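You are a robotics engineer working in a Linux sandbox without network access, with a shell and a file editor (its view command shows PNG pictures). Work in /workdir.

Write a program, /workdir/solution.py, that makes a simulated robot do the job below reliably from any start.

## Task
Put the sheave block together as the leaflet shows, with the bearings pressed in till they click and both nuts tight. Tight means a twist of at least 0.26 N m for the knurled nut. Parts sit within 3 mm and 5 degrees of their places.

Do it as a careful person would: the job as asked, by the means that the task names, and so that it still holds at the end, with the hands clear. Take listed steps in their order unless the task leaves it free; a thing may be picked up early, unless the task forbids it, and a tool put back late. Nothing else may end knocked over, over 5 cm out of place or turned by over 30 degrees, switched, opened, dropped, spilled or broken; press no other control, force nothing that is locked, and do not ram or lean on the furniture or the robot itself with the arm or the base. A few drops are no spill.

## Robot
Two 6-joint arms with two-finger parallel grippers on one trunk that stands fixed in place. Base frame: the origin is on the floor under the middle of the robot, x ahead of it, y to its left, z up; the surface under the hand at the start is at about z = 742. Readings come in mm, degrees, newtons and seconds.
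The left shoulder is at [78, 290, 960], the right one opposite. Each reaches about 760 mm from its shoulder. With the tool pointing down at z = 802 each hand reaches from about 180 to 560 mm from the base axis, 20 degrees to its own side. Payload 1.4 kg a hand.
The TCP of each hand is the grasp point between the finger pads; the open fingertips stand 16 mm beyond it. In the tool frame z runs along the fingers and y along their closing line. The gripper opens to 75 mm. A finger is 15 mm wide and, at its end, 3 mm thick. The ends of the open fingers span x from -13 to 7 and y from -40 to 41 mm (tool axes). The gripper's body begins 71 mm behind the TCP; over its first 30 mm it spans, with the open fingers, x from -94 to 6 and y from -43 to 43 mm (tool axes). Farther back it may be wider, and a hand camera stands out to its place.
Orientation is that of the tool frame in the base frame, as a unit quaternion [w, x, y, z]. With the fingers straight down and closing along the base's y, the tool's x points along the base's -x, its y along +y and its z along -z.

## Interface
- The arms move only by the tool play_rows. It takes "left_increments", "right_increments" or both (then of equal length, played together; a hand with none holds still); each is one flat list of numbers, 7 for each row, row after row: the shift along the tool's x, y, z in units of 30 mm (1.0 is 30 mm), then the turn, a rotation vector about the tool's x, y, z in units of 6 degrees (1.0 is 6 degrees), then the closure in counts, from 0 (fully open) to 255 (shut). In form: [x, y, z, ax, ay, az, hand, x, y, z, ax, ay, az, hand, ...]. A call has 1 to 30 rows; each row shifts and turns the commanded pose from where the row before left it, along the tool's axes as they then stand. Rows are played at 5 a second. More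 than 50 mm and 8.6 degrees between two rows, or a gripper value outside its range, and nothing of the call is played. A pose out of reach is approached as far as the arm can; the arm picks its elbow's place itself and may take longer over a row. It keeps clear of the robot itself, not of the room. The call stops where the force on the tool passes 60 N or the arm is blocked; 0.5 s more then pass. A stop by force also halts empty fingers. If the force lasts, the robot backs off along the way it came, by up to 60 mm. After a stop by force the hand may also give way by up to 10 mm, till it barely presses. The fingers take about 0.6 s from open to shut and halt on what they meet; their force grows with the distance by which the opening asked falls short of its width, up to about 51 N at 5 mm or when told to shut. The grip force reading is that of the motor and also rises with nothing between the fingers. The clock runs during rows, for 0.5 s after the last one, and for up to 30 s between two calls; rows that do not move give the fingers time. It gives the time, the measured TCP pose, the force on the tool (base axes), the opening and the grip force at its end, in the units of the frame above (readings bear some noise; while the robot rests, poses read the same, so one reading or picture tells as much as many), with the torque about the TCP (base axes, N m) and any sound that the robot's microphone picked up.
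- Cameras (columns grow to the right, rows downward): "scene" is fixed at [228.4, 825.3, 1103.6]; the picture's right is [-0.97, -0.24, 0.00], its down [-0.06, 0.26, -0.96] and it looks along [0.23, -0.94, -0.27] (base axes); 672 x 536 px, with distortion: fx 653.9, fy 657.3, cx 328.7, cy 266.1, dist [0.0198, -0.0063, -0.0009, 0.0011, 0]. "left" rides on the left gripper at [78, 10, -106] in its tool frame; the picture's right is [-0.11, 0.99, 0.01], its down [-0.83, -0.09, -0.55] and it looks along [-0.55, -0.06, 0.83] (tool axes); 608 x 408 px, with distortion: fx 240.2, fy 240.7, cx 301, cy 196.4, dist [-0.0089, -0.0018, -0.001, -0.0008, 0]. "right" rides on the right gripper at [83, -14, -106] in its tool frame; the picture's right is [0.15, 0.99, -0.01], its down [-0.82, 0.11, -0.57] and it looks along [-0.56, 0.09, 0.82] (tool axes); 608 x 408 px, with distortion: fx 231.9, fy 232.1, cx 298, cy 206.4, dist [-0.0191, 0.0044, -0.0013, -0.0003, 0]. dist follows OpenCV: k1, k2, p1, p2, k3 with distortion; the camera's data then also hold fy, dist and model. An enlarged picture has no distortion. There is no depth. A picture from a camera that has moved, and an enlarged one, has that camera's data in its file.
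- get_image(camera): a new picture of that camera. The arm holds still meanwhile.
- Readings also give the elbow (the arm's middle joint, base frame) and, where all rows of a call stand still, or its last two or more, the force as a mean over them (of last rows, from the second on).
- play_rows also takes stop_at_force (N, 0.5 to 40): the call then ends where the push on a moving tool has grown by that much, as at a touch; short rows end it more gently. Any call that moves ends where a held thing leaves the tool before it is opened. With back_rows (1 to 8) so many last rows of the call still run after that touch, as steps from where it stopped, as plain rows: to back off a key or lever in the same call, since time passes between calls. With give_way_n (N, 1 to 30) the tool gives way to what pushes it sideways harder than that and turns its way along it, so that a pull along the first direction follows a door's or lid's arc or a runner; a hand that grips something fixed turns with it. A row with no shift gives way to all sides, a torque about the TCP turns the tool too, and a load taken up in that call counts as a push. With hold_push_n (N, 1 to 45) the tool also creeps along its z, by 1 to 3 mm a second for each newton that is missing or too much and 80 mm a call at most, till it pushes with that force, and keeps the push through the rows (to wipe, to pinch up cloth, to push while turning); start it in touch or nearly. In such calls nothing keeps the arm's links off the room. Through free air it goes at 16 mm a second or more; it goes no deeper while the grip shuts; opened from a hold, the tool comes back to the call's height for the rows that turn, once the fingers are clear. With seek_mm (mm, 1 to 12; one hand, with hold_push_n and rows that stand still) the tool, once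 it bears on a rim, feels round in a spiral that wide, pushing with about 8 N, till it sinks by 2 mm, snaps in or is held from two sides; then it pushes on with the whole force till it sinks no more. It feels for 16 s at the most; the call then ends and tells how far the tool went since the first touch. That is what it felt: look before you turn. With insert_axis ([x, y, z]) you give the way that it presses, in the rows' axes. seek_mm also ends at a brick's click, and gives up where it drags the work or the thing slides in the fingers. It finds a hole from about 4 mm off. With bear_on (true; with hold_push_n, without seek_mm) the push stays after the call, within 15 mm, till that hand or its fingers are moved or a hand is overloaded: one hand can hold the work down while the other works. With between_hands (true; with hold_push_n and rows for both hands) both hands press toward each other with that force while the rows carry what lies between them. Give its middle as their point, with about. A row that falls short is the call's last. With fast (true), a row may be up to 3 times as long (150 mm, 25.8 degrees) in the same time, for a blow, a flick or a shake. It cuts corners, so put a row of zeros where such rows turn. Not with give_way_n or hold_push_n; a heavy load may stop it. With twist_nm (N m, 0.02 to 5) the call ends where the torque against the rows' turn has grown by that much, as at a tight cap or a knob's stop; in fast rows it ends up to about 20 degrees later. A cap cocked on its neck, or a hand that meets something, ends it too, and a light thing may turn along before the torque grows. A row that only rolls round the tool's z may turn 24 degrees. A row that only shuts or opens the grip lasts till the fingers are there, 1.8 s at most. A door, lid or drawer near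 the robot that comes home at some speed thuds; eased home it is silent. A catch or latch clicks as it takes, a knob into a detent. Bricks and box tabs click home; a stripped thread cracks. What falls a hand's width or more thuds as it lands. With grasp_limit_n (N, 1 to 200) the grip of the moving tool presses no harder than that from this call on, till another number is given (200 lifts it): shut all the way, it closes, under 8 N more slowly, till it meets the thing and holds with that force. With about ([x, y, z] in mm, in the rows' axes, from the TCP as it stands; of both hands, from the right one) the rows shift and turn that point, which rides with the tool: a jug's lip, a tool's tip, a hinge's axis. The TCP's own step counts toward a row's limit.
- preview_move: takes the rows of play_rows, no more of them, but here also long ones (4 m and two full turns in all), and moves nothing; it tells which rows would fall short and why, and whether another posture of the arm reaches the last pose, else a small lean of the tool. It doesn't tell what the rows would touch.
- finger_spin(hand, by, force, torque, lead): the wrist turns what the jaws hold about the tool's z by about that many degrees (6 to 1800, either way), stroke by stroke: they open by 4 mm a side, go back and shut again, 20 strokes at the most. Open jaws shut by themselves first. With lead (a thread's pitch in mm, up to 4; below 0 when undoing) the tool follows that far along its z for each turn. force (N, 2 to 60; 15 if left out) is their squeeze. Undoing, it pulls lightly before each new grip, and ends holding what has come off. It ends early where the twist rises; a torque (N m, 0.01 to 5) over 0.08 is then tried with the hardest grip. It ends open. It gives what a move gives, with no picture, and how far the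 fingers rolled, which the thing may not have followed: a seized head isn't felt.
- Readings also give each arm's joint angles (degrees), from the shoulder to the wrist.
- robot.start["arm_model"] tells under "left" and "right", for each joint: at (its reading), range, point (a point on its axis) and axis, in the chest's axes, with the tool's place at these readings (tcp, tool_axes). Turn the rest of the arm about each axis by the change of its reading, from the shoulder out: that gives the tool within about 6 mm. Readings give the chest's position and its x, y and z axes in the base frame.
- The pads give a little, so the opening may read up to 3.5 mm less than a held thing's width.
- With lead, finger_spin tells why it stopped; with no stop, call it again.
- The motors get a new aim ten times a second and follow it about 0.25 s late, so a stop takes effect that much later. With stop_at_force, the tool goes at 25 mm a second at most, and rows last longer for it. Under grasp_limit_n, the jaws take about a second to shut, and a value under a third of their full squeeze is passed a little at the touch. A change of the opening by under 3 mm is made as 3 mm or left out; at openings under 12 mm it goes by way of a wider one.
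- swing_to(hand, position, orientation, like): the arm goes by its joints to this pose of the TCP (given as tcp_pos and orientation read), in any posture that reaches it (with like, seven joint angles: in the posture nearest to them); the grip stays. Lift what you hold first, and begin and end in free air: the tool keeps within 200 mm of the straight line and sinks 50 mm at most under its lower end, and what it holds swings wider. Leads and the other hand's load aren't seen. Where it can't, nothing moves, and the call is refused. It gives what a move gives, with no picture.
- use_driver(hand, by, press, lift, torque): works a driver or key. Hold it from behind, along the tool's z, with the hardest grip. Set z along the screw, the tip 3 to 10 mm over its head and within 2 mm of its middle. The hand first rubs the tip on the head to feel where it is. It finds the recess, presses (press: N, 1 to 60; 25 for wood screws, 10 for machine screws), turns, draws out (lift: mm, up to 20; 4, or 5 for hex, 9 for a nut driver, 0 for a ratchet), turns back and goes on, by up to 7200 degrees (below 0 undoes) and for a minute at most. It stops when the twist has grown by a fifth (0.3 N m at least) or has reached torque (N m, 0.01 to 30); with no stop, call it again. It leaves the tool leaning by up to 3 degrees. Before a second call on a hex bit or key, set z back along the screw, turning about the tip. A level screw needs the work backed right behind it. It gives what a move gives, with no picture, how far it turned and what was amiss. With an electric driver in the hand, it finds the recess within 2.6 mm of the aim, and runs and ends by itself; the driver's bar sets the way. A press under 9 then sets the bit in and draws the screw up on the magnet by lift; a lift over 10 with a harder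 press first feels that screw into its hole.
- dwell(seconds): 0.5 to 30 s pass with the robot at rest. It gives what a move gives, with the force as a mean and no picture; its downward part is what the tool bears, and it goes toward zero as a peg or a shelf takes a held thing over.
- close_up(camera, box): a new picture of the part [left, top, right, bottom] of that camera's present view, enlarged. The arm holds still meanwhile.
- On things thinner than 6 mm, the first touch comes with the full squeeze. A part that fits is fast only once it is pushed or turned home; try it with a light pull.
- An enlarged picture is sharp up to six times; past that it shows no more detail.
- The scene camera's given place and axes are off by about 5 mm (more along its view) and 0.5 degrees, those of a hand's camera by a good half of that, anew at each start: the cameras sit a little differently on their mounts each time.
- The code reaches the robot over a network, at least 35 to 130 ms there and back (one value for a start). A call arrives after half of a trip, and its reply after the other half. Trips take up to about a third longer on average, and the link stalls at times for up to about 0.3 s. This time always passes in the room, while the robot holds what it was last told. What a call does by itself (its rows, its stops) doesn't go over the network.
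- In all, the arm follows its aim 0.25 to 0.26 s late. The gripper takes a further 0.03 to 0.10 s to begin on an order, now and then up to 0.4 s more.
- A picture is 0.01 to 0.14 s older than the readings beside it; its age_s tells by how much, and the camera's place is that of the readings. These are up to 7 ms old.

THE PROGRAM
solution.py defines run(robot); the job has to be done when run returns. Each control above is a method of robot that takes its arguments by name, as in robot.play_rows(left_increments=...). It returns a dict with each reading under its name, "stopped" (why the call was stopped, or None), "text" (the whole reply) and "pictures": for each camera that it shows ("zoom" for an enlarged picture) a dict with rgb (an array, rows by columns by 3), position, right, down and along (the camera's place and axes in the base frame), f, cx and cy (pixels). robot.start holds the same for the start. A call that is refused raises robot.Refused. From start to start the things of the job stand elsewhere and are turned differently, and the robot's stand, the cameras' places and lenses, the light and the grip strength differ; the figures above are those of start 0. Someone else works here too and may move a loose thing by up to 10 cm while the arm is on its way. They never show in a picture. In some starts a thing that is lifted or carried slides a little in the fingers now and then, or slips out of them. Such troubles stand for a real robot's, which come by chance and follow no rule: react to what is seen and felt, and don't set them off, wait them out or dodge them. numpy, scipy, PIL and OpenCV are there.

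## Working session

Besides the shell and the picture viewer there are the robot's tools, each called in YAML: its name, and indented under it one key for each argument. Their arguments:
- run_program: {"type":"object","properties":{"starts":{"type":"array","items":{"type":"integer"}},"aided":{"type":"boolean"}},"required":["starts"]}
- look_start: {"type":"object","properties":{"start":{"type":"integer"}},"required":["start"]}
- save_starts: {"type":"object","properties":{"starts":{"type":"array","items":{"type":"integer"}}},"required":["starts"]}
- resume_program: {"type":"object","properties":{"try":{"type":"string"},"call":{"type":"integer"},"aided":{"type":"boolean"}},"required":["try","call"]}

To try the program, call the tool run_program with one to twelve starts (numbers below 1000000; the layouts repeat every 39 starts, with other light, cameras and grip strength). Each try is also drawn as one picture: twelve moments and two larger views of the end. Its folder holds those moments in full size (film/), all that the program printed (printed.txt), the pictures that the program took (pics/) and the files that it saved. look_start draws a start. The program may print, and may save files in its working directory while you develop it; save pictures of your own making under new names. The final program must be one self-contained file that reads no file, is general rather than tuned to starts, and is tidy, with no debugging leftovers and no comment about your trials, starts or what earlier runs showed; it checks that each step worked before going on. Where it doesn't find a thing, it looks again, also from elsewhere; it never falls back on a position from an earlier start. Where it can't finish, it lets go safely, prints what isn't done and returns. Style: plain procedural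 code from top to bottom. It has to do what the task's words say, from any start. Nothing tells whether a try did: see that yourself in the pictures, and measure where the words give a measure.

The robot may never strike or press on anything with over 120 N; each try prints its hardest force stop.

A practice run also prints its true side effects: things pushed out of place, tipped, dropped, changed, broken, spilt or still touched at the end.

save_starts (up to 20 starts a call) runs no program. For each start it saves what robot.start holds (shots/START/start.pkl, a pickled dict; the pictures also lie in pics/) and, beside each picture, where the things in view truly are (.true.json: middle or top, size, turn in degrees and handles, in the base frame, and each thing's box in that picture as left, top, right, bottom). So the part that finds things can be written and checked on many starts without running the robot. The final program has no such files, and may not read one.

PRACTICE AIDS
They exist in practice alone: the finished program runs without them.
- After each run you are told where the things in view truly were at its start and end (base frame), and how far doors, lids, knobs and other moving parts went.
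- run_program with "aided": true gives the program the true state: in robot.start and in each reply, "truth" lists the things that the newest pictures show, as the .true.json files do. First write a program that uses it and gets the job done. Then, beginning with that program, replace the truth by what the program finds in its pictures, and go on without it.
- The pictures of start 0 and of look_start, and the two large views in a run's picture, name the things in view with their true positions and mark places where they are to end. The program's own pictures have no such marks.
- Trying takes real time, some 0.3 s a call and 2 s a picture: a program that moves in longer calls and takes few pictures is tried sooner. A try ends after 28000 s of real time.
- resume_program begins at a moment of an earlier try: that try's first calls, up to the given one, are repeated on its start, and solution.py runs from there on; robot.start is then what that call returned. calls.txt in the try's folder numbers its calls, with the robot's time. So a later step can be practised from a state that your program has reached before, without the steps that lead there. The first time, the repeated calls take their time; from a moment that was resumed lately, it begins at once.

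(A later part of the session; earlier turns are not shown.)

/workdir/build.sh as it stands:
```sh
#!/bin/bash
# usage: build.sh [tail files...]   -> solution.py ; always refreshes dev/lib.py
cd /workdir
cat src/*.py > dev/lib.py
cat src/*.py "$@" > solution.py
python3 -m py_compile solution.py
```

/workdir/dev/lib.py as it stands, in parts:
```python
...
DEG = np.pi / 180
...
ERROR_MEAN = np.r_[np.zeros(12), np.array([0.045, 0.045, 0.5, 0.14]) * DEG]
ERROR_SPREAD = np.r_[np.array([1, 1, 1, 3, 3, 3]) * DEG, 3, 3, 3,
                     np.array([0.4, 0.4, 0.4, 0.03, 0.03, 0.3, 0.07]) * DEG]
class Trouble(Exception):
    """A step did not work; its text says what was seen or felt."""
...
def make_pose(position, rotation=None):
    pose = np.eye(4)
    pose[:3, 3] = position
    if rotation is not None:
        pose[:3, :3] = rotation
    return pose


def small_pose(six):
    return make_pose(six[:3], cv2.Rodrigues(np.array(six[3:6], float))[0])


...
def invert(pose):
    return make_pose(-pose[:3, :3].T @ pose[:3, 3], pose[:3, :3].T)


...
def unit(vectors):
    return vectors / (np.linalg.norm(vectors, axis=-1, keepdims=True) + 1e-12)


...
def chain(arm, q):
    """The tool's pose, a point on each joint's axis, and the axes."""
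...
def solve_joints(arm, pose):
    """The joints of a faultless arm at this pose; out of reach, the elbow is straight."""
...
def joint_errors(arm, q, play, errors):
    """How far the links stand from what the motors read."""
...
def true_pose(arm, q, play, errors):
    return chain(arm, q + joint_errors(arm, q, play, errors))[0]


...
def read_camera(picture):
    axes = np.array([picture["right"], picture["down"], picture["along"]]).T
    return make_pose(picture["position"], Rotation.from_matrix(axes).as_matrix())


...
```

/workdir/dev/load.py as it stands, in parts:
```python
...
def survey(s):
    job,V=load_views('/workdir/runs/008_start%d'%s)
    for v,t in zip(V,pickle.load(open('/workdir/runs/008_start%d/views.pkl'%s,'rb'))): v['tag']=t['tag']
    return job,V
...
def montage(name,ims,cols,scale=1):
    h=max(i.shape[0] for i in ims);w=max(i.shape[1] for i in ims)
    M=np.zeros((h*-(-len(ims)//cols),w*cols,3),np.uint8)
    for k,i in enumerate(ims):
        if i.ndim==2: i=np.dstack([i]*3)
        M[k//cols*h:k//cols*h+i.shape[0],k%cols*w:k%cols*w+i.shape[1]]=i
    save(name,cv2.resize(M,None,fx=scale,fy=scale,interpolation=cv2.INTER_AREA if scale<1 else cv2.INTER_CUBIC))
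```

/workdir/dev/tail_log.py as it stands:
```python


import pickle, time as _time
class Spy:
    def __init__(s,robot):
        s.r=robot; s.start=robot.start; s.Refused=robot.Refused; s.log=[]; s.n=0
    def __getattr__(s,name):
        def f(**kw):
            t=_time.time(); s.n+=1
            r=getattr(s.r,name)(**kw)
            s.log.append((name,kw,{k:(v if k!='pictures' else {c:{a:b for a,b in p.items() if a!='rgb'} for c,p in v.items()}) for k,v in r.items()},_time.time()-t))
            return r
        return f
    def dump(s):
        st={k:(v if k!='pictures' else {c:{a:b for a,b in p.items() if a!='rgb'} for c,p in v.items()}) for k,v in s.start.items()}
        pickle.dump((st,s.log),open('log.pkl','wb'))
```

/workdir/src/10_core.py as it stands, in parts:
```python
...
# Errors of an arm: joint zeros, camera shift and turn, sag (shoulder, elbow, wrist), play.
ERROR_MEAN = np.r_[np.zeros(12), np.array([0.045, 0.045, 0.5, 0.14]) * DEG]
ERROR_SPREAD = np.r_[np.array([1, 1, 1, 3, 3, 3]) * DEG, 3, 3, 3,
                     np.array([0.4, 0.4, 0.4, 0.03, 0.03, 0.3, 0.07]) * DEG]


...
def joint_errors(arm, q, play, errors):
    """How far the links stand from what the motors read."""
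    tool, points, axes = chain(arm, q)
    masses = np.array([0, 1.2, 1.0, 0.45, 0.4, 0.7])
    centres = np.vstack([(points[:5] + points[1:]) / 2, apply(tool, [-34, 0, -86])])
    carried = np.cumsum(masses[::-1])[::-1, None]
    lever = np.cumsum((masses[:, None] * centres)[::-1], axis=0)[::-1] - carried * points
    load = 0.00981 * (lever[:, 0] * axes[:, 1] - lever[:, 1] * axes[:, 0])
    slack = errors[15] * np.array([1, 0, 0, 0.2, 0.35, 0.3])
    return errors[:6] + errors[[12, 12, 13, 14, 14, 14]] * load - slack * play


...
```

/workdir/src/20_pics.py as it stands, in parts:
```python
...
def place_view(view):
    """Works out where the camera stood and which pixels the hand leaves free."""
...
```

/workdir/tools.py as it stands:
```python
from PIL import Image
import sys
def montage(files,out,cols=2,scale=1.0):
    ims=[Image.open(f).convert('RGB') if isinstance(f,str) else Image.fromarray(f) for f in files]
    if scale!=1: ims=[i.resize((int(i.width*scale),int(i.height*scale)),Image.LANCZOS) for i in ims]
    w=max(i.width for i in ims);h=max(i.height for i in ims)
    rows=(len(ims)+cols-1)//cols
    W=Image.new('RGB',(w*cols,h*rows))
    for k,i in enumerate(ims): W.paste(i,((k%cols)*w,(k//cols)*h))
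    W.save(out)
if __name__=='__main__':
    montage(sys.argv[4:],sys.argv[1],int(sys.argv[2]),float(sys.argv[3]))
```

View /workdir/v/tips.png

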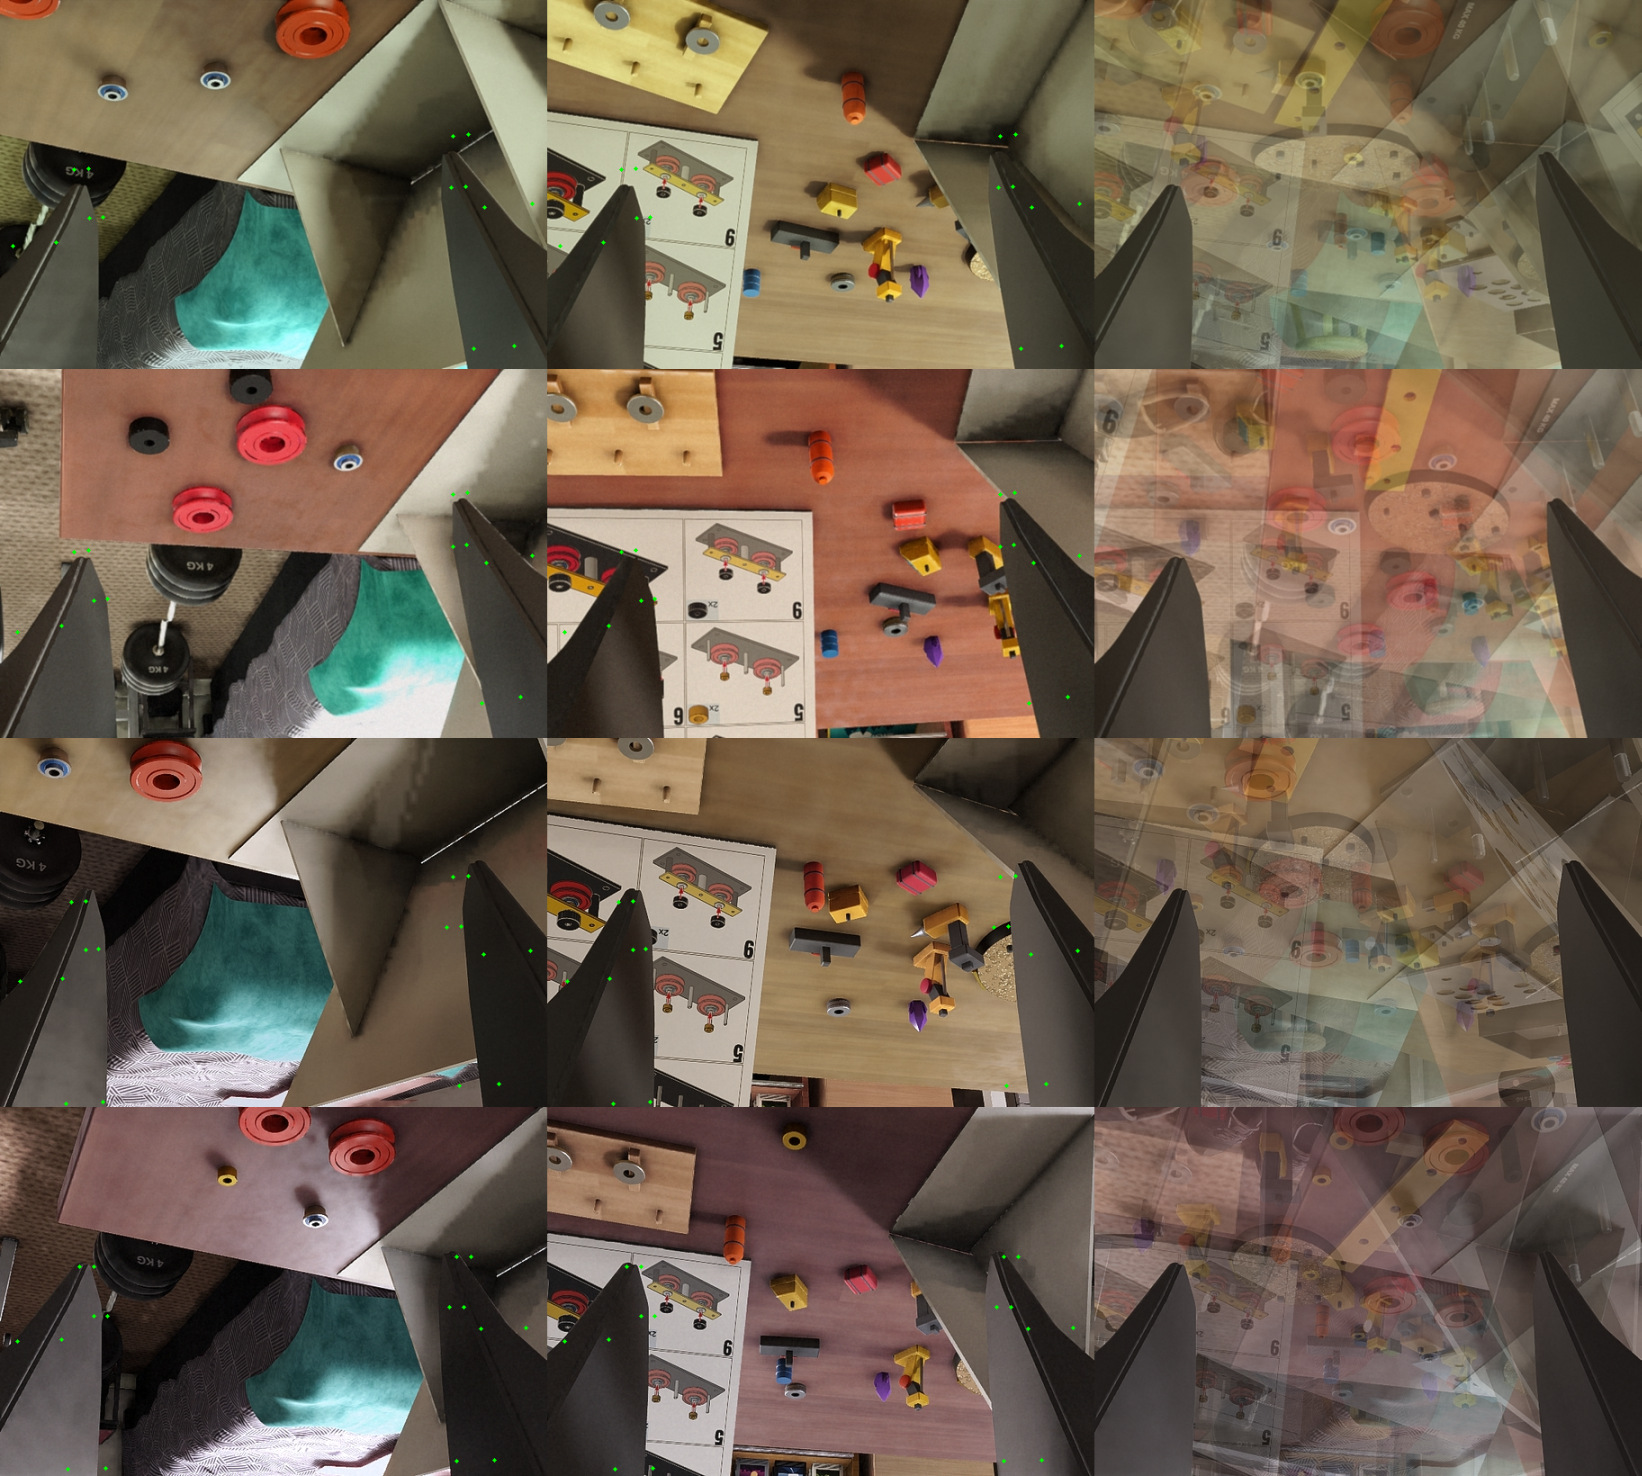

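```bash
cd /workdir && cat > src/40_calib.py <<'EOF'
# ---------------------------------------------------------------- calibration
def features(view):
    """Rays to the picture's keypoints, in the camera's frame, and their descriptors."""
    if "features" not in view:
        grey = cv2.cvtColor(view["rgb"], cv2.COLOR_RGB2GRAY)
        mask = cv2.erode(view["free"], np.ones((9, 9), np.uint8))
        points, words = cv2.SIFT_create(1000, contrastThreshold=0.025).detectAndCompute(grey, mask)
        pixels = np.array([point.pt for point in points]).reshape(-1, 2) - 0.25
        rays = np.c_[(pixels - view["centre"]) / view["f"], np.ones(len(pixels))]
        words = np.zeros((0, 128), np.float32) if words is None else words
        view["features"] = rays, unit(np.sqrt(words)).astype(np.float32)
    return view["features"]


def match_views(first, second):
    """Pairs of rays that point at the same spots from two places."""
    (rays_a, words_a), (rays_b, words_b) = features(first), features(second)
    if min(len(rays_a), len(rays_b)) < 20:
        return None
    likeness = words_a @ words_b.T
    rows, best = np.arange(len(likeness)), likeness.argmax(axis=1)
    mutual, top = likeness.argmax(axis=0)[best] == rows, likeness[rows, best].copy()
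    likeness[rows, best] = 0
    clear = mutual & (1 - top < 0.6 * (1 - likeness.max(axis=1)))
    if clear.sum() < 15:
        return None
    a, b = rays_a[clear], rays_b[best[clear]]
    _, good = cv2.findEssentialMat(a[:, :2], b[:, :2], np.eye(3), cv2.RANSAC, 0.99,
                                   1.2 / min(first["f"], second["f"]), 200)
    if good is None or good.sum() < 12:
        return None
    chosen = np.flatnonzero(good)
    chosen = chosen[::1 + len(chosen) // 60]
    return unit(a[chosen]), unit(b[chosen])


def calibrate(job, views):
    """Finds the errors of both arms such that rays to the same spot meet, in all the pictures."""
    pairs, rays_a, rays_b = [], [], []
    for i, first in enumerate(views):
        for j, second in enumerate(views[:i]):
            apart = np.linalg.norm(first["camera"][:3, 3] - second["camera"][:3, 3])
            match = match_views(first, second) if apart > 30 else None
            if match:
                pairs += [(i, j)] * len(match[0])
                rays_a.append(match[0])
                rays_b.append(match[1])
    if len(pairs) < 200:
        raise Trouble("the pictures have too little in common to calibrate the arms")
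    (i, j), rays_a, rays_b = np.array(pairs).T, np.vstack(rays_a), np.vstack(rays_b)

    def misses(values, noise):
        errors = dict(zip((arm["name"] for arm in job["arms"]), values.reshape(2, -1)))
        mounts = {arm["name"]: arm["mount"] @ small_pose(errors[arm["name"]][6:12])
                  for arm in job["arms"]}
        cameras = np.array([true_pose(v["arm"], v["q"], v["play"], errors[v["arm"]["name"]])
                            @ mounts[v["arm"]["name"]] for v in views])
        a = np.einsum("nij,nj->ni", cameras[i, :3, :3], rays_a)
        b = np.einsum("nij,nj->ni", cameras[j, :3, :3], rays_b)
        base = unit(cameras[j, :3, 3] - cameras[i, :3, 3])
        plane_a, plane_b = np.cross(base, a), np.cross(base, b)
        gap = np.sum(plane_a * b, axis=1) / np.sqrt(np.sum(plane_a**2 + plane_b**2, axis=1)) / noise
        parts = [0.5 * np.sign(gap) * np.sqrt(np.log1p(gap**2))]
        for arm in job["arms"]:
            parts.append((errors[arm["name"]] - ERROR_MEAN) / ERROR_SPREAD)
            if "tips" in arm:
                parts.append(arm["tips"]["weight"] @ (errors[arm["name"]][6:12] - arm["tips"]["mount"]))
        return np.concatenate(parts)

    values = np.concatenate([arm["errors"] for arm in job["arms"]])
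    for noise in (0.03, 0.006, 0.0015):
        result = least_squares(misses, values, x_scale=np.tile(ERROR_SPREAD, 2), args=(noise,),
                               max_nfev=8, ftol=1e-4)
        values = result.x
    for arm, errors in zip(job["arms"], values.reshape(2, -1)):
        arm["errors"] = errors
    for view in views:
        place_view(view)
    return result, len(pairs)


EOF
./build.sh dev/tail_log.py dev/tail_survey.py
cat > dev/t10.py <<'EOF'
from load import *
import time
U=np.r_[[DEG]*6,1,1,1,[DEG]*7]
for s in map(int,sys.argv[1:]):
    job,V=survey(s); E={}
    for tags in (('high',),('high','low')):
        for a in job['arms']: a['errors']=ERROR_MEAN.copy()
        for v in V: place_view(v)
        t=time.time(); r,n=calibrate(job,[v for v in V if v['tag'] in tags])
        sd=np.sqrt(np.diag(np.linalg.inv(r.jac.T@r.jac)))
        g=np.sqrt(np.expm1((2*r.fun[:n])**2))*0.0015/DEG
        print(s,tags,n,'%.1fs'%(time.time()-t),'med deg',np.median(g).round(3))
        for a in job['arms']: print(a['errors']/U)
        if len(sys.argv)==2: print(sd[:16]/U)
        E[tags]=[a['errors'].copy() for a in job['arms']]
    D=[]
    for v in V:
        if v['tag']=='low':
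            k=int(v['arm']['side']<0)
            a,b=[true_pose(v['arm'],v['q'],v['play'],e[k]) for e in E.values()]
            D.append(np.r_[a[:3,3]-b[:3,3],Rotation.from_matrix(a[:3,:3]@b[:3,:3].T).as_rotvec()/DEG])
    D=np.array(D); print('high-only minus all at low poses: mean',D.mean(0),'sd',D.std(0))
    pickle.dump(E[tags],open('/workdir/dev/err%d.pkl'%s,'wb'))
EOF
cd dev && python3 t10.py 0 && python3 t10.py 3 4 10 20 29
```

```text
0 ('high',) 2654 2.4s med deg 0.027
[ 0.06  0.36 -0.07  0.17  0.11  3.22  0.42 -2.93 -3.82  0.19  0.12 -0.02  0.04  0.04 -0.07  0.16]
[ 0.58  0.    0.16  0.49 -2.26 -0.26  1.09  1.12  3.33  0.37  0.16  0.06  0.04  0.04  0.1   0.16]
[0.12 0.31 0.67 0.5  0.04 0.39 1.01 1.37 0.85 0.06 0.21 0.32 0.01 0.03 0.11 0.02]
0 ('high', 'low') 6323 5.4s med deg 0.062
[ 0.09 -0.13  0.35 -0.08  0.01  3.07  1.27  0.55 -6.42  0.15  0.07 -0.08  0.04  0.06 -0.06  0.13]
[ 0.83 -0.1  -0.24  0.92 -2.37 -0.43  0.3   5.    0.6   0.37  0.11  0.07  0.06  0.04  0.04  0.08]
[0.05 0.14 0.18 0.09 0.02 0.38 0.85 0.65 0.51 0.03 0.21 0.32 0.01 0.03 0.07 0.01]
high-only minus all at low poses: mean [ 0.83 -1.13 -1.37  0.16  0.07 -0.  ] sd [0.42 0.83 0.53 0.08 0.11 0.14]
3 ('high',) 2414 2.7s med deg 0.032
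[ 2.92  0.2   0.59  3.7  -0.06  0.09 -0.13 -0.41 -2.07  0.25 -0.09 -0.07  0.05  0.04  0.08  0.19]
[ 1.82  0.1  -0.69 -2.48  3.1   0.34 -0.16  2.02  2.98  0.33 -0.04 -0.04  0.05  0.03  0.04  0.15]
3 ('high', 'low') 5087 5.6s med deg 0.063
[ 2.99  0.49  0.71  3.45  0.03  0.01  3.26  2.2  -4.01  0.37 -0.21 -0.32  0.05  0.02 -0.14  0.16]
[ 1.74  0.59 -0.17 -3.12  3.03  0.28 -0.88  6.71 -0.14  0.28 -0.11 -0.05  0.05  0.02 -0.06  0.12]
high-only minus all at low poses: mean [-0.88  0.03  3.59  0.02 -0.03  0.06] sd [0.39 0.44 1.5  0.1  0.11 0.09]
4 ('high',) 1950 2.3s med deg 0.033
[ 0.39  0.63 -0.13  2.42 -1.2  -1.12 -0.02 -0.23 -0.01  0.21  0.14  0.15  0.02  0.03 -0.25  0.15]
[ 0.17  0.57  0.54  2.24 -0.01  2.29 -0.11 -0.21 -3.1   0.35 -0.06 -0.06  0.03  0.04  0.19  0.19]
4 ('high', 'low') 3689 3.1s med deg 0.05
[ 0.38  0.6  -0.86  3.17 -1.2  -1.11 -0.01  1.28 -0.97  0.16  0.14  0.15  0.03  0.03 -0.4   0.16]
[ 0.46  0.35  0.57  2.33 -0.06  2.2  -1.01  2.97 -5.18  0.26 -0.06 -0.01  0.05  0.02  0.3   0.1 ]
high-only minus all at low poses: mean [-0.44 -1.73 -0.88  0.04  0.04 -0.23] sd [0.12 0.61 0.02 0.03 0.02 0.1 ]
10 ('high',) 2510 2.5s med deg 0.035
[-0.91  0.66 -0.19  0.45 -0.04  2.44 -0.82 -0.77 -1.36  0.15  0.01 -0.    0.03  0.04  0.2   0.12]
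[-0.67  0.53  0.51  2.57 -1.36 -1.06 -0.43  1.02  1.94  0.32  0.12  0.11  0.04  0.04  0.18  0.16]
10 ('high', 'low') 5250 6.1s med deg 0.062
[-0.94  0.56  0.17  0.16 -0.    2.38  1.3   2.62 -3.54  0.15 -0.05 -0.13  0.04  0.04  0.04  0.09]
[-0.65  0.78  0.07  3.03 -1.41 -1.16 -0.38  2.6   0.14  0.19  0.05  0.05  0.04  0.03  0.01  0.12]
high-only minus all at low poses: mean [ 0.05 -0.2   0.73  0.03 -0.06  0.07] sd [0.36 0.45 0.83 0.08 0.09 0.05]
20 ('high',) 1839 2.5s med deg 0.031
[-1.64  0.29 -0.46  0.16  1.48  2.7  -2.83  3.72  1.45 -0.11 -0.07  0.04  0.05  0.04  0.3   0.19]
[-1.61  0.12  0.93  3.58  1.47 -4.53  0.48 -0.3   4.86 -0.22 -0.29 -0.14  0.05  0.04 -0.07  0.15]
20 ('high', 'low') 3534 5.1s med deg 0.058
[-1.57  0.37  0.1  -0.26  1.51  2.62 -1.46  6.6  -0.57 -0.08 -0.1  -0.06  0.05  0.03 -0.06  0.14]
[-1.85  0.23  0.52  3.82  1.41 -4.41 -0.44  0.99  5.72 -0.1  -0.24 -0.06  0.06  0.04  0.08  0.1 ]
high-only minus all at low poses: mean [-0.81  0.3   1.22  0.04 -0.02  0.03] sd [0.53 1.15 1.22 0.1  0.08 0.09]
29 ('high',) 2485 2.6s med deg 0.027
[-0.84  0.36  0.01 -2.18  0.26  1.4   0.87  0.54 -4.65  0.12  0.18  0.09  0.03  0.04  0.07  0.17]
[-0.79  0.35 -0.07  0.19 -1.07  1.9  -0.81 -3.23 -3.72  0.05  0.38  0.26  0.03  0.04  0.15  0.15]
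29 ('high', 'low') 5800 5.5s med deg 0.049
[-1.04  0.1   0.   -1.91  0.25  1.44  1.33  4.07 -6.18  0.07  0.23  0.11  0.04  0.04 -0.16  0.13]
[-0.51  0.29  0.3   0.12 -1.16  1.55 -0.39  1.4  -8.15 -0.05  0.21  0.15  0.04  0.03 -0.14  0.08]
high-only minus all at low poses: mean [ 1.69 -0.56  0.8   0.04 -0.16  0.08] sd [0.36 1.58 1.77 0.1  0.11 0.08]
```

```bash
cd /workdir/dev && cat > t11.py <<'EOF'
from load import *
for s in (0,29):
    job,V=survey(s); R=job['robot']
    for v in V:
        if v['wide'] and v['arm']['side']>0:
            p=list(R.log[v['n']-1][2]['pictures'].values())[0]
            d=invert(chain(v['arm'],v['q'])[0]@v['arm']['mount'])@read_camera(p)
            print(v['tag'],d[:3,3],Rotation.from_matrix(d[:3,:3]).as_rotvec()/DEG,p['age_s'],v['q']/DEG,v['play'])
    print({k:x for k,x in p.items()})
EOF
python3 t11.py
```

```text
high [-0.14  0.03 -0.08] [ 0.02 -0.01 -0.04] 0.076 [-51.36   9.04  76.42  79.97  10.62  35.21] [-1.  1. -1.  1.  1.  1.]
high [ 0.01  0.24 -0.25] [-0.05  0.05 -0.02] 0.081 [-42.16  12.04  75.68  63.3  -11.24 -19.73] [ 1.  1. -1. -1. -1. -1.]
high [-0.16  0.29 -0.25] [-0.04  0.1   0.05] 0.09 [-18.42 -12.58  99.04  76.66 -19.4  -49.08] [ 1. -1.  1.  1. -1. -1.]
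high [-0.05 -0.01 -0.05] [0.02 0.03 0.06] 0.096 [-14.93   1.55  85.73  77.81   2.6    9.71] [ 1.  1. -1.  1.  1.  1.]
high [ 0.23  0.13 -0.16] [ 0.05  0.06 -0.  ] 0.077 [-6.5   7.8  80.75 73.59 24.66 52.92] [ 1.  1. -1. -1.  1.  1.]
high [ 0.14 -0.11 -0.37] [ 0.05  0.08 -0.05] 0.086 [ 30.7    3.74  83.93  75.58  -4.77 -15.11] [ 1. -1.  1.  1. -1. -1.]
high [-0.09 -0.01 -0.02] [-0.    0.04 -0.06] 0.071 [  9.91 -16.17  99.25  75.93   0.36   0.19] [-1. -1.  1.  1.  1.  1.]
low [-0.16  0.14 -0.26] [-0.01  0.04 -0.04] 0.086 [-36.79  34.5   80.68  48.95  -0.19  -0.18] [-1.  1. -1. -1. -1. -1.]
low [ 0.02  0.29 -0.29] [ 0.03  0.03 -0.07] 0.091 [-35.37  51.15  51.24  73.22   9.64  68.44] [ 1.  1. -1.  1.  1.  1.]
low [ 0.04  0.11 -0.3 ] [-0.1   0.06  0.05] 0.099 [-38.73  51.1   51.9   73.    -9.27 -68.01] [-1.    0.68  1.   -0.48 -1.   -1.  ]
low [-0.01  0.08 -0.15] [-0.    0.06 -0.07] 0.069 [-37.21  35.7   85.47  26.     0.31   0.29] [ 1. -1.  1. -1.  1.  1.]
low [-0.12  0.18 -0.09] [ 0.02  0.05 -0.06] 0.078 [-37.08  10.82 111.96  41.45   0.     0.16] [ 1.   -1.    1.    1.   -1.    0.16]
{'position': array([246.5, 169.7, 975.3]), 'right': array([0.68, 0.73, 0.02]), 'down': array([ 0.47, -0.46,  0.76]), 'along': array([ 0.56, -0.51, -0.65]), 'f': 240.2, 'cx': 301.0, 'cy': 196.4, 'fy': 240.7, 'dist': array([-0.01, -0.  , -0.  , -0.  ,  0.  ]), 'model': 'radial', 'age_s': 0.078}
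high [ 0.05 -0.84 -0.09] [-0.   -0.01  0.02] 0.022 [-51.33   9.31  76.34  79.59  10.73  34.91] [-1.  1. -1.  1.  1.  1.]
high [ 0.11 -0.36 -0.09] [-0.06 -0.01  0.04] 0.04 [-42.1   12.57  74.82  63.8  -11.1  -20.17] [ 1.  1. -1. -1. -1. -1.]
high [ 0.12 -0.82 -0.03] [0.02 0.04 0.11] 0.034 [-18.66 -12.58  99.33  76.2  -19.22 -48.57] [ 1. -1.  1.  1. -1. -1.]
high [ 0.22 -0.59 -0.11] [ 0.02 -0.04 -0.05] 0.045 [-14.87   1.14  86.09  77.54   2.83   9.88] [ 1.  1. -1.  1.  1.  1.]
high [ 0.18 -0.49  0.06] [ 0.03 -0.02  0.04] 0.033 [-6.53  7.33 81.09 73.53 24.62 52.87] [ 1.  1. -1. -1.  1.  1.]
high [ 0.02 -0.64  0.26] [-0.   -0.    0.04] 0.037 [ 30.57   3.68  83.73  75.59  -4.59 -14.89] [ 1. -1.  1.  1. -1. -1.]
high [-0.04 -0.72  0.1 ] [-0.   -0.05  0.02] 0.044 [  9.99 -15.92  99.08  76.06   0.01  -0.15] [-1. -1.  1.  1.  1.  1.]
low [ 0.51 -0.56  0.95] [-0.02 -0.04  0.  ] 0.029 [-35.01  50.8   52.13  61.24  -0.08   0.22] [-1.   1.  -1.  -1.   0.4  1. ]
low [ 0.32 -0.57 -0.01] [-0.    0.01  0.03] 0.023 [-32.89  55.34  43.31  76.67   9.39  68.24] [ 1.  1. -1.  1.  1.  1.]
low [-0.01 -0.57 -0.06] [-0.01  0.04  0.03] 0.018 [-36.17  55.58  44.18  76.78  -9.49 -68.3 ] [-1.  1.  1.  1. -1. -1.]
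low [ 0.52 -0.64  0.3 ] [-0.05  0.07 -0.18] 0.026 [-34.77  53.81  53.59  39.65   0.19  -0.16] [ 1. -1.  1. -1.  1.  1.]
low [ 0.16 -0.51  0.18] [-0.   -0.06  0.02] 0.02 [-34.17  10.97 111.73  41.69   0.11  -0.  ] [ 1.   -1.    1.    1.    0.47  1.  ]
{'position': array([252.1, 179.5, 974.7]), 'right': array([0.58, 0.81, 0.01]), 'down': array([ 0.43, -0.32,  0.84]), 'along': array([ 0.69, -0.49, -0.54]), 'f': 234.0, 'cx': 293.3, 'cy': 191.8, 'fy': 233.5, 'dist': array([-0.04,  0.  ,  0.  ,  0.  ,  0.  ]), 'model': 'radial', 'age_s': 0.02}
```

```bash
cd /workdir/dev && cat > t12.py <<'EOF'
from load import *
import time,os
def prep(s):
    fn='/workdir/dev/m%d.pkl'%s
    if os.path.exists(fn): return pickle.load(open(fn,'rb'))
    job,V=survey(s); R=job['robot']
    for v in V:
        p=list(R.log[v['n']-1][2]['pictures'].values())[0]; v['read']=read_camera(p)
    for a in job['arms']:
        D=[invert(chain(a,v['q'])[0]@a['mount'])@v['read'] for v in V if v['arm'] is a]
        a['mount']=a['mount']@small_pose(np.median([np.r_[d[:3,3],Rotation.from_matrix(d[:3,:3]).as_rotvec()] for d in D],0))
    for v in V: v['q2']=solve_joints(v['arm'],v['read']@invert(v['arm']['mount']))
    for v in V:
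        v['q3']=np.mean([w['q2'] for w in V if w['q'] is v['q']],0)
    views=[v for v in V if v['wide']]
    pairs,A,B=[],[],[]
    for i,f in enumerate(views):
        for j,g in enumerate(views[:i]):
            m=match_views(f,g)
            if m: pairs+=[(i,j)]*len(m[0]);A.append(m[0]);B.append(m[1])
    out=([{k:v[k] for k in('arm','q','q2','q3','play')} for v in views],np.array(pairs).T,np.vstack(A),np.vstack(B))
    pickle.dump(out,open(fn,'wb')); return out
G={'off':(6,3*DEG),'ct':(3,3.),'cr':(3,.4*DEG),'sag':(6,.3*DEG),'play':(6,.2*DEG),'f':(1,.02),'c':(2,.02),'k':(1,.02),'gain':(6,.02),'base':(3,3.),'tilt':(2,1*DEG),'view':(0,0)}
def loads(arm,q):
    e=np.zeros(16);e[12:15]=1
    return joint_errors(arm,q,0,e)
def fit(s,groups,qk='q3'):
    views,(i,j),A,B=prep(s)
    L=[loads(v['arm'],v[qk]) for v in views]; side=np.array([int(v['arm']['side']<0) for v in views])
    def unpack(x):
        P=[]
        for xx in x.reshape(2,-1):
            d={g:np.zeros(G[g][0]) for g in G};k=0
            for g in groups: d[g]=xx[k:k+G[g][0]]*G[g][1];k+=G[g][0]
            P.append(d)
        return P
    def res(x,noise):
        P=unpack(x);C=[]
        for v,l,k in zip(views,L,side):
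            p=P[k];q=v[qk]
            T=chain(v['arm'],q+p['off']+p['sag']*l-p['play']*v['play']+p['gain']*(q-np.array([0,20,80,60,0,0])*DEG))[0]
            b=make_pose(v['arm']['base'])
            T=b@small_pose(np.r_[p['base'],p['tilt'],0])@invert(b)@T
            C.append(T@v['arm']['mount']@small_pose(np.r_[p['ct'],p['cr']]))
        C=np.array(C)
        def ray(R,idx):
            f=np.array([p['f'] for p in P])[side[idx]];c=np.array([p['c'] for p in P])[side[idx]];k=np.array([p['k'] for p in P])[side[idx]]
            u=R[:,:2]/R[:,2:];u=u*(1+f+k*np.sum(u*u,1,keepdims=True))+c
            return np.einsum('nij,nj->ni',C[idx,:3,:3],unit(np.c_[u,np.ones(len(u))]))
        a,b=ray(A,i),ray(B,j);base=unit(C[j,:3,3]-C[i,:3,3]);pa,pb=np.cross(base,a),np.cross(base,b)
        g=np.sum(pa*b,1)/np.sqrt(np.sum(pa**2+pb**2,1))/noise
        res.g=g*noise
        return np.r_[np.sign(g)*np.sqrt(np.log1p(g*g)),x]
    x=np.zeros(2*sum(G[g][0] for g in groups))
    for n in(.03,.006,.001): r=least_squares(res,x,args=(n,),max_nfev=8,ftol=1e-4);x=r.x
    return unpack(x),np.median(abs(res.g))/DEG,r.cost
if __name__=='__main__':
    base=['off','ct','cr','sag','play']
    for name,g,qk in [('q',base,'q'),('q2',base,'q2'),('q3',base,'q3')]+[(e,base+[e],'q3') for e in('f','c','k','gain','base','tilt')]:
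        print(name,[(round(float(m),3),round(c)) for P,m,c in (fit(s,g,qk) for s in(0,3,10,29))],flush=True)
EOF
time python3 t12.py
```

```text
q [(0.049, 4161), (0.055, 4026), (0.052, 4302), (0.042, 3524)]
q2 [(0.048, 4150), (0.051, 3941), (0.056, 4436), (0.04, 3389)]
q3 [(0.047, 4141), (0.052, 3949), (0.057, 4470), (0.04, 3407)]
f [(0.047, 4141), (0.051, 3923), (0.057, 4465), (0.039, 3398)]
c [(0.046, 4087), (0.05, 3888), (0.056, 4396), (0.039, 3364)]
k [(0.047, 4133), (0.052, 3929), (0.056, 4444), (0.039, 3402)]
gain [(0.045, 4037), (0.046, 3741), (0.05, 4254), (0.038, 3328)]
base [(0.047, 4129), (0.051, 3892), (0.057, 4438), (0.039, 3405)]
tilt [(0.047, 4122), (0.053, 3912), (0.055, 4426), (0.037, 3318)]
real	2m24.224s
user	3m39.075s
sys	0m1.500s
```

```bash
cd /workdir/dev && cat > t13.py <<'EOF'
from t12 import *
G.update(ct=(3,2.),cr=(3,.2*DEG),sag=(6,.5*DEG))
def fit2(s,groups,qk='q3',sp=0.3,sr=0.06):
    views,(i,j),A,B=prep(s); n=len(views)
    L=[loads(v['arm'],v[qk]) for v in views]; side=np.array([int(v['arm']['side']<0) for v in views])
    m=2*sum(G[g][0] for g in groups)
    def unpack(x):
        P=[]
        for xx in x.reshape(2,-1):
            d={g:np.zeros(G[g][0]) for g in G};k=0
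            for g in groups: d[g]=xx[k:k+G[g][0]]*G[g][1];k+=G[g][0]
            P.append(d)
        return P
    S=np.r_[[sp]*3,[sr*DEG]*3]
    def cams(x,y):
        P=unpack(x);C=[]
        for v,l,k,yy in zip(views,L,side,y):
            p=P[k];q=v[qk]
            T=chain(v['arm'],q+p['off']+p['sag']*l-p['play']*v['play']+p['gain']*(q-np.array([0,20,80,60,0,0])*DEG))[0]
            C.append(T@v['arm']['mount']@small_pose(np.r_[p['ct'],p['cr']])@small_pose(yy*S))
        return np.array(C),P
    def gap(Ci,Cj,P):
        def ray(R,idx,C):
            f=np.array([p['f'] for p in P])[side[idx]];c=np.array([p['c'] for p in P])[side[idx]];k=np.array([p['k'] for p in P])[side[idx]]
            u=R[:,:2]/R[:,2:];u=u*(1+f+k*np.sum(u*u,1,keepdims=True))+c
            return np.einsum('nij,nj->ni',C[:,:3,:3],unit(np.c_[u,np.ones(len(u))]))
        a,b=ray(A,i,Ci),ray(B,j,Cj);base=unit(Cj[:,:3,3]-Ci[:,:3,3]);pa,pb=np.cross(base,a),np.cross(base,b)
        return np.sum(pa*b,1)/np.sqrt(np.sum(pa**2+pb**2,1))
    x=np.zeros(m);y=np.zeros((n,6));N=np.arange(len(i))
    for noise in(.03,.02,.01,.005,.003,.002,.001,.001,.001):
        C,P=cams(x,y);g=gap(C[i],C[j],P);J=np.zeros((len(g),m+6*n))
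        for k in range(m):
            C2,P2=cams(x+np.eye(m)[k]*1e-3,y);J[:,k]=(gap(C2[i],C2[j],P2)-g)/1e-3
        for k in range(6):
            C2=C@small_pose(np.eye(6)[k]*S*1e-2)
            J[N,m+6*i+k]=(gap(C2[i],C[j],P)-g)/1e-2;J[N,m+6*j+k]=(gap(C[i],C2[j],P)-g)/1e-2
        w=1/(noise**2+g**2);H=J.T@(J*w[:,None])+np.eye(J.shape[1])
        d=-np.linalg.solve(H,J.T@(w*g)+np.r_[x,y.ravel()]);x=x+d[:m];y=y+d[m:].reshape(-1,6)
    return unpack(x),unpack(np.sqrt(np.diag(np.linalg.inv(H)))[:m]),np.median(abs(g))/DEG,y*S/np.r_[1,1,1,DEG,DEG,DEG]
if __name__=='__main__':
    groups=sys.argv[1].split(',')
    R=[fit2(s,groups) for s in(0,3,10,20,29)]
    for g in groups:
        u=DEG if g in('off','cr','sag','play') else 1 if g=='ct' else .001
        X=np.array([p[g] for r in R for p in r[0]])/u;Sd=np.array([p[g] for r in R for p in r[1]])/u
        print(g,'mean',X.mean(0),'sd',X.std(0),'post',Sd.mean(0))
    for r in R: print(r[2].round(3),r[3].std(0))
EOF
time python3 t13.py off,ct,cr,sag,play,f,c,k;  python3 t13.py off,ct,cr,sag,play,c,gain
```

```text
off mean [-0.11  0.24 -0.05  0.8   0.09  0.62] sd [1.48 0.18 1.22 2.18 1.4  2.1 ] post [0.06 0.14 0.79 0.19 0.05 0.2 ]
ct mean [ 0.57  0.01 -0.83] sd [1.28 2.82 2.7 ] post [0.52 0.8  0.63]
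cr mean [-0.01  0.05  0.02] sd [0.14 0.14 0.1 ] post [0.07 0.13 0.16]
sag mean [0.   0.06 0.05 0.2  0.69 0.  ] sd [0.   0.01 0.23 0.36 0.22 0.  ] post [0.5  0.01 0.15 0.19 0.38 0.5 ]
play mean [ 0.11  0.02  0.   -0.    0.02  0.01] sd [0.03 0.05 0.07 0.03 0.03 0.02] post [0.02 0.03 0.04 0.03 0.03 0.02]
f mean [-2.2] sd [2.2] post [0.98]
c mean [-1.06 -1.41] sd [1.71 1.46] post [0.61 0.9 ]
k mean [-0.72] sd [0.74] post [0.5]
0.029 [0.38 0.13 0.15 0.04 0.09 0.07]
0.032 [0.48 0.33 0.26 0.06 0.09 0.06]
0.036 [0.34 0.23 0.11 0.03 0.09 0.05]
0.029 [0.35 0.24 0.17 0.05 0.07 0.06]
0.026 [0.36 0.13 0.12 0.03 0.08 0.06]
off mean [-0.12  0.4   0.14  0.84  0.12  0.6 ] sd [1.51 0.37 1.2  2.03 1.4  2.13] post [0.08 0.63 1.16 0.25 0.06 0.2 ]
ct mean [ 0.46 -0.31  0.61] sd [1.26 2.7  2.98] post [0.51 0.85 0.68]
cr mean [0.01 0.03 0.01] sd [0.17 0.15 0.11] post [0.09 0.13 0.16]
sag mean [ 0.    0.02  0.04  0.2   0.01 -0.  ] sd [0.   0.03 0.2  0.3  0.14 0.  ] post [0.5  0.08 0.21 0.21 0.48 0.5 ]
play mean [ 0.11  0.02 -0.01 -0.02 -0.01 -0.04] sd [0.03 0.05 0.05 0.03 0.05 0.02] post [0.02 0.03 0.04 0.04 0.03 0.03]
c mean [-0.9 -0.4] sd [1.57 1.23] post [0.6  0.85]
gain mean [-0.18  0.94 -5.91 -5.08 -9.19 -1.89] sd [0.84 4.35 4.29 4.67 4.24 1.12] post [1.05 9.93 2.36 2.73 5.79 1.03]
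0.028 [0.38 0.13 0.14 0.03 0.09 0.06]
0.032 [0.45 0.31 0.23 0.05 0.09 0.04]
0.036 [0.34 0.22 0.12 0.03 0.08 0.05]
0.03 [0.33 0.18 0.15 0.03 0.06 0.05]
0.026 [0.35 0.12 0.13 0.03 0.08 0.05]
real	0m14.526s
user	0m23.445s
sys	0m0.479s
```

```bash
cd /workdir && python3 - <<'EOF'
p='src/40_calib.py'; s=open(p).read()
k=s.index('def calibrate')
s=s[:k]+'''def ray_gaps(cameras_a, rays_a, cameras_b, rays_b):
    """The angle by which each pair of rays fails to meet."""
    a = np.einsum("nij,nj->ni", cameras_a[:, :3, :3], rays_a)
    b = np.einsum("nij,nj->ni", cameras_b[:, :3, :3], rays_b)
    between = unit(cameras_b[:, :3, 3] - cameras_a[:, :3, 3])
    plane_a, plane_b = np.cross(between, a), np.cross(between, b)
    return np.sum(plane_a * b, axis=1) / np.sqrt(np.sum(plane_a**2 + plane_b**2, axis=1))


def calibrate(job, views):
    """Finds the errors of both arms such that rays to the same spot meet, in all the pictures."""
    pairs, rays = [], []
    for i, first in enumerate(views):
        for j, second in enumerate(views[:i]):
            apart = np.linalg.norm(first["camera"][:3, 3] - second["camera"][:3, 3])
            match = match_views(first, second) if apart > 30 else None
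            if match:
                pairs += [(i, j)] * len(match[0])
                rays.append(match)
    if len(pairs) < 200:
        raise Trouble("the pictures have too little in common to calibrate the arms")
    (i, j), (a, b) = np.array(pairs).T, np.concatenate(rays, axis=1)
    which = [int(view["arm"] is job["arms"][1]) for view in views]

    def cameras_at(errors, strays):
        return np.array([true_pose(view["arm"], view["q"], view["play"], errors[k])
                         @ view["arm"]["mount"] @ small_pose(errors[k, 6:12]) @ small_pose(stray)
                         for view, k, stray in zip(views, which, strays)])

    errors, strays = np.array([arm["errors"] for arm in job["arms"]]), np.zeros((len(views), 6))
    mean = np.r_[ERROR_MEAN, ERROR_MEAN, strays.ravel()]
    trust = np.diag(np.r_[ERROR_SPREAD, ERROR_SPREAD, np.tile(CAMERA_STRAY, len(views))] ** -2.0)
    for arm, mount in zip(job["arms"], (slice(6, 12), slice(22, 28))):
        if "tips" in arm:
            mean[mount], trust[mount, mount] = arm["tips"]
    rows = np.arange(len(i))
    for noise in (0.03, 0.02, 0.01, 0.005, 0.003, 0.002, 0.001, 0.001, 0.001):
        cameras = cameras_at(errors, strays)
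        gaps, slopes = ray_gaps(cameras[i], a, cameras[j], b), np.zeros((len(i), len(mean)))
        for k, nudge in enumerate(np.eye(errors.size) * 1e-5):
            moved = cameras_at(errors + nudge.reshape(2, -1), strays)
            slopes[:, k] = (ray_gaps(moved[i], a, moved[j], b) - gaps) / 1e-5
        for k, nudge in enumerate(np.eye(6) * 1e-5, errors.size):
            moved = cameras @ small_pose(nudge)
            slopes[rows, k + 6 * i] = (ray_gaps(moved[i], a, cameras[j], b) - gaps) / 1e-5
            slopes[rows, k + 6 * j] = (ray_gaps(cameras[i], a, moved[j], b) - gaps) / 1e-5
        weighted = slopes.T / (noise**2 + gaps**2)
        step = np.linalg.solve(weighted @ slopes + trust,
                               weighted @ gaps + trust @ (np.r_[errors.ravel(), strays.ravel()] - mean))
        errors = errors - step[:errors.size].reshape(2, -1)
        strays = strays - step[errors.size:].reshape(-1, 6)
    if np.median(np.abs(gaps)) > 0.15 * DEG:
        raise Trouble("the pictures do not agree with the arms' readings")
    for arm, found in zip(job["arms"], errors):
        arm["errors"] = found
    for view in views:
        place_view(view)


'''
open(p,'w').write(s)
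p='src/10_core.py'; s=open(p).read()
s=s.replace('''np.array([0.045, 0.045, 0.5, 0.14]) * DEG]
ERROR_SPREAD = np.r_[np.array([1, 1, 1, 3, 3, 3]) * DEG, 3, 3, 3,
                     np.array([0.4, 0.4, 0.4, 0.03, 0.03, 0.3, 0.07]) * DEG]
''','''np.array([0.055, 0.05, 0.4, 0.11]) * DEG]
ERROR_SPREAD = np.r_[np.array([1.5, 0.7, 0.7, 2.5, 2.5, 2.5]) * DEG, 2.5, 2.5, 2.5,
                     np.array([0.2, 0.2, 0.2, 0.015, 0.03, 0.2, 0.04]) * DEG]
CAMERA_STRAY = np.array([0.3] * 3 + [0.07 * DEG] * 3)    # what these errors leave unexplained
''').replace("np.array([1, 0, 0, 0.2, 0.35, 0.3])","np.array([1, 0, 0, 0, 0.2, 0.1])")
open(p,'w').write(s)
EOF
./build.sh dev/tail_log.py dev/tail_survey.py
cat >> dev/load.py <<'EOF'
def cal(s,fresh=False):
    import os
    job,V=survey(s); fn='/workdir/dev/err%d.pkl'%s
    if fresh or not os.path.exists(fn):
        calibrate(job,[v for v in V if v['wide']]); pickle.dump([a['errors'] for a in job['arms']],open(fn,'wb'))
    for a,e in zip(job['arms'],pickle.load(open(fn,'rb'))): a['errors']=e
    for v in V: place_view(v)
    return job,V
EOF
rm dev/err*.pkl; cat > dev/t14.py <<'EOF'
from load import *
for s in (0,3,4,10,20,29): job,V=cal(s)
job,V=cal(0)
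montage('plate',[v['rgb'] for v in V if v['tag']=='plate'][:6],3,0.95)
EOF
cd dev && python3 t14.py; ls ../runs/005_start0/pics | grep zoom.png | tr '\n' ' '; ls ../v
```

```text
001_zoom.png 002_zoom.png 003_zoom.png 004_zoom.png 005_zoom.png 006_zoom.png 012_zoom.png 013_zoom.png 019_zoom.png 020_zoom.png 026_zoom.png 027_zoom.png 033_zoom.png 034_zoom.png 039_zoom.png 040_zoom.png 046_zoom.png 047_zoom.png 053_zoom.png 054_zoom.png 060_zoom.png 061_zoom.png 141_zoom.png 142_zoom.png 148_zoom.png 149_zoom.png 154_zoom.png 155_zoom.png 161_zoom.png 162_zoom.png a.png
b.png
l.png
l2.png
m_a.png
m_b.png
plate.png
s4_left.png
tips.png
```

View /workdir/v/plate.png

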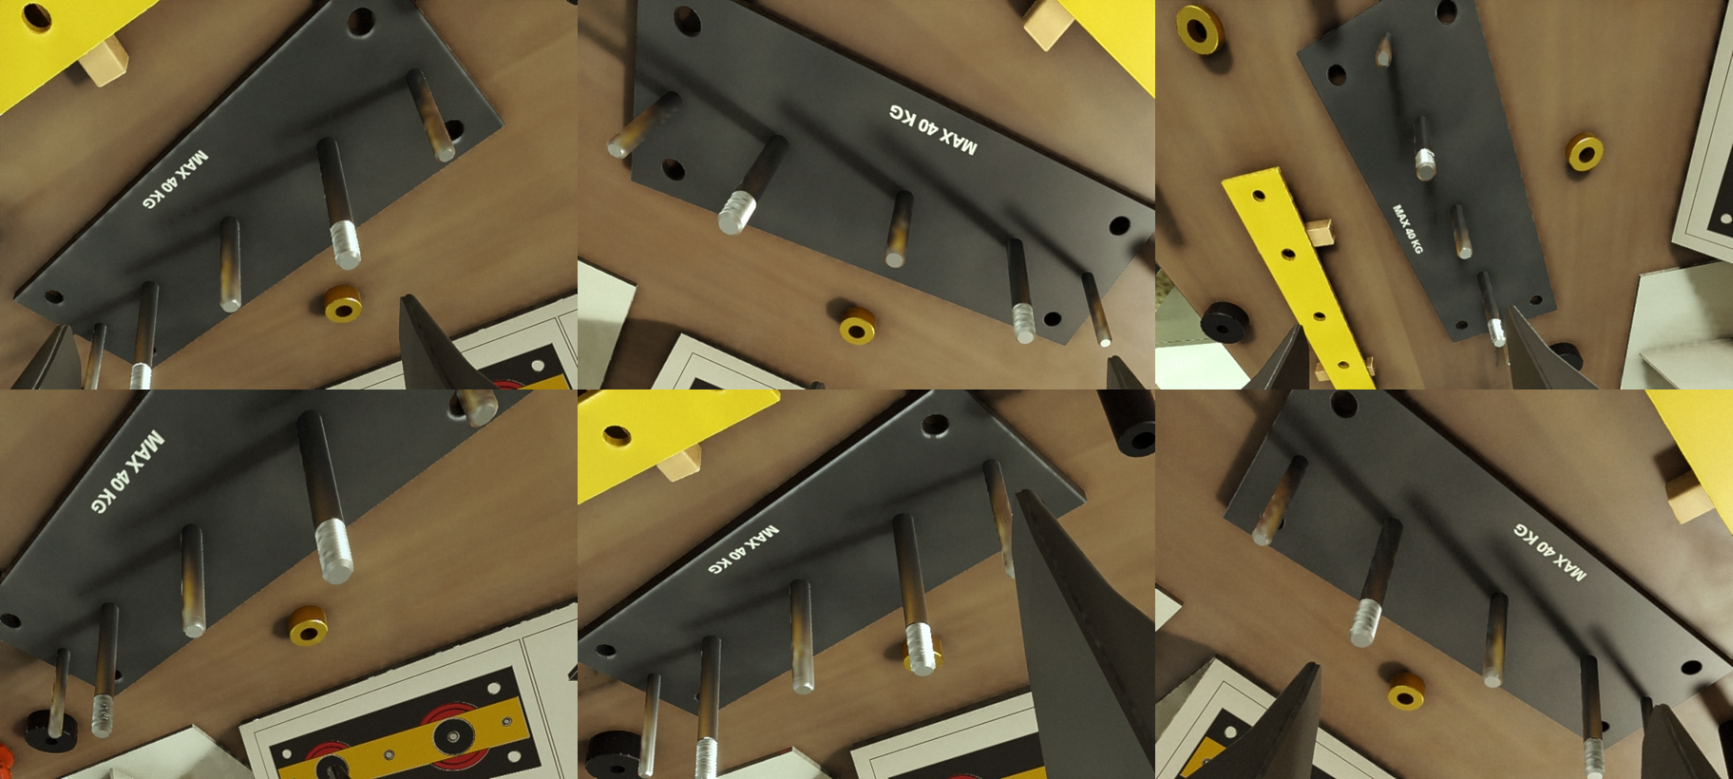

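```bash
cd /workdir && P=runs/005_start0/pics; python3 tools.py v/parts.png 4 0.75 $P/012_zoom.png $P/019_zoom.png $P/026_zoom.png $P/033_zoom.png $P/039_zoom.png $P/046_zoom.png $P/053_zoom.png $P/060_zoom.png $P/141_zoom.png $P/148_zoom.png $P/154_zoom.png $P/161_zoom.png
```

```text
(no output)
```

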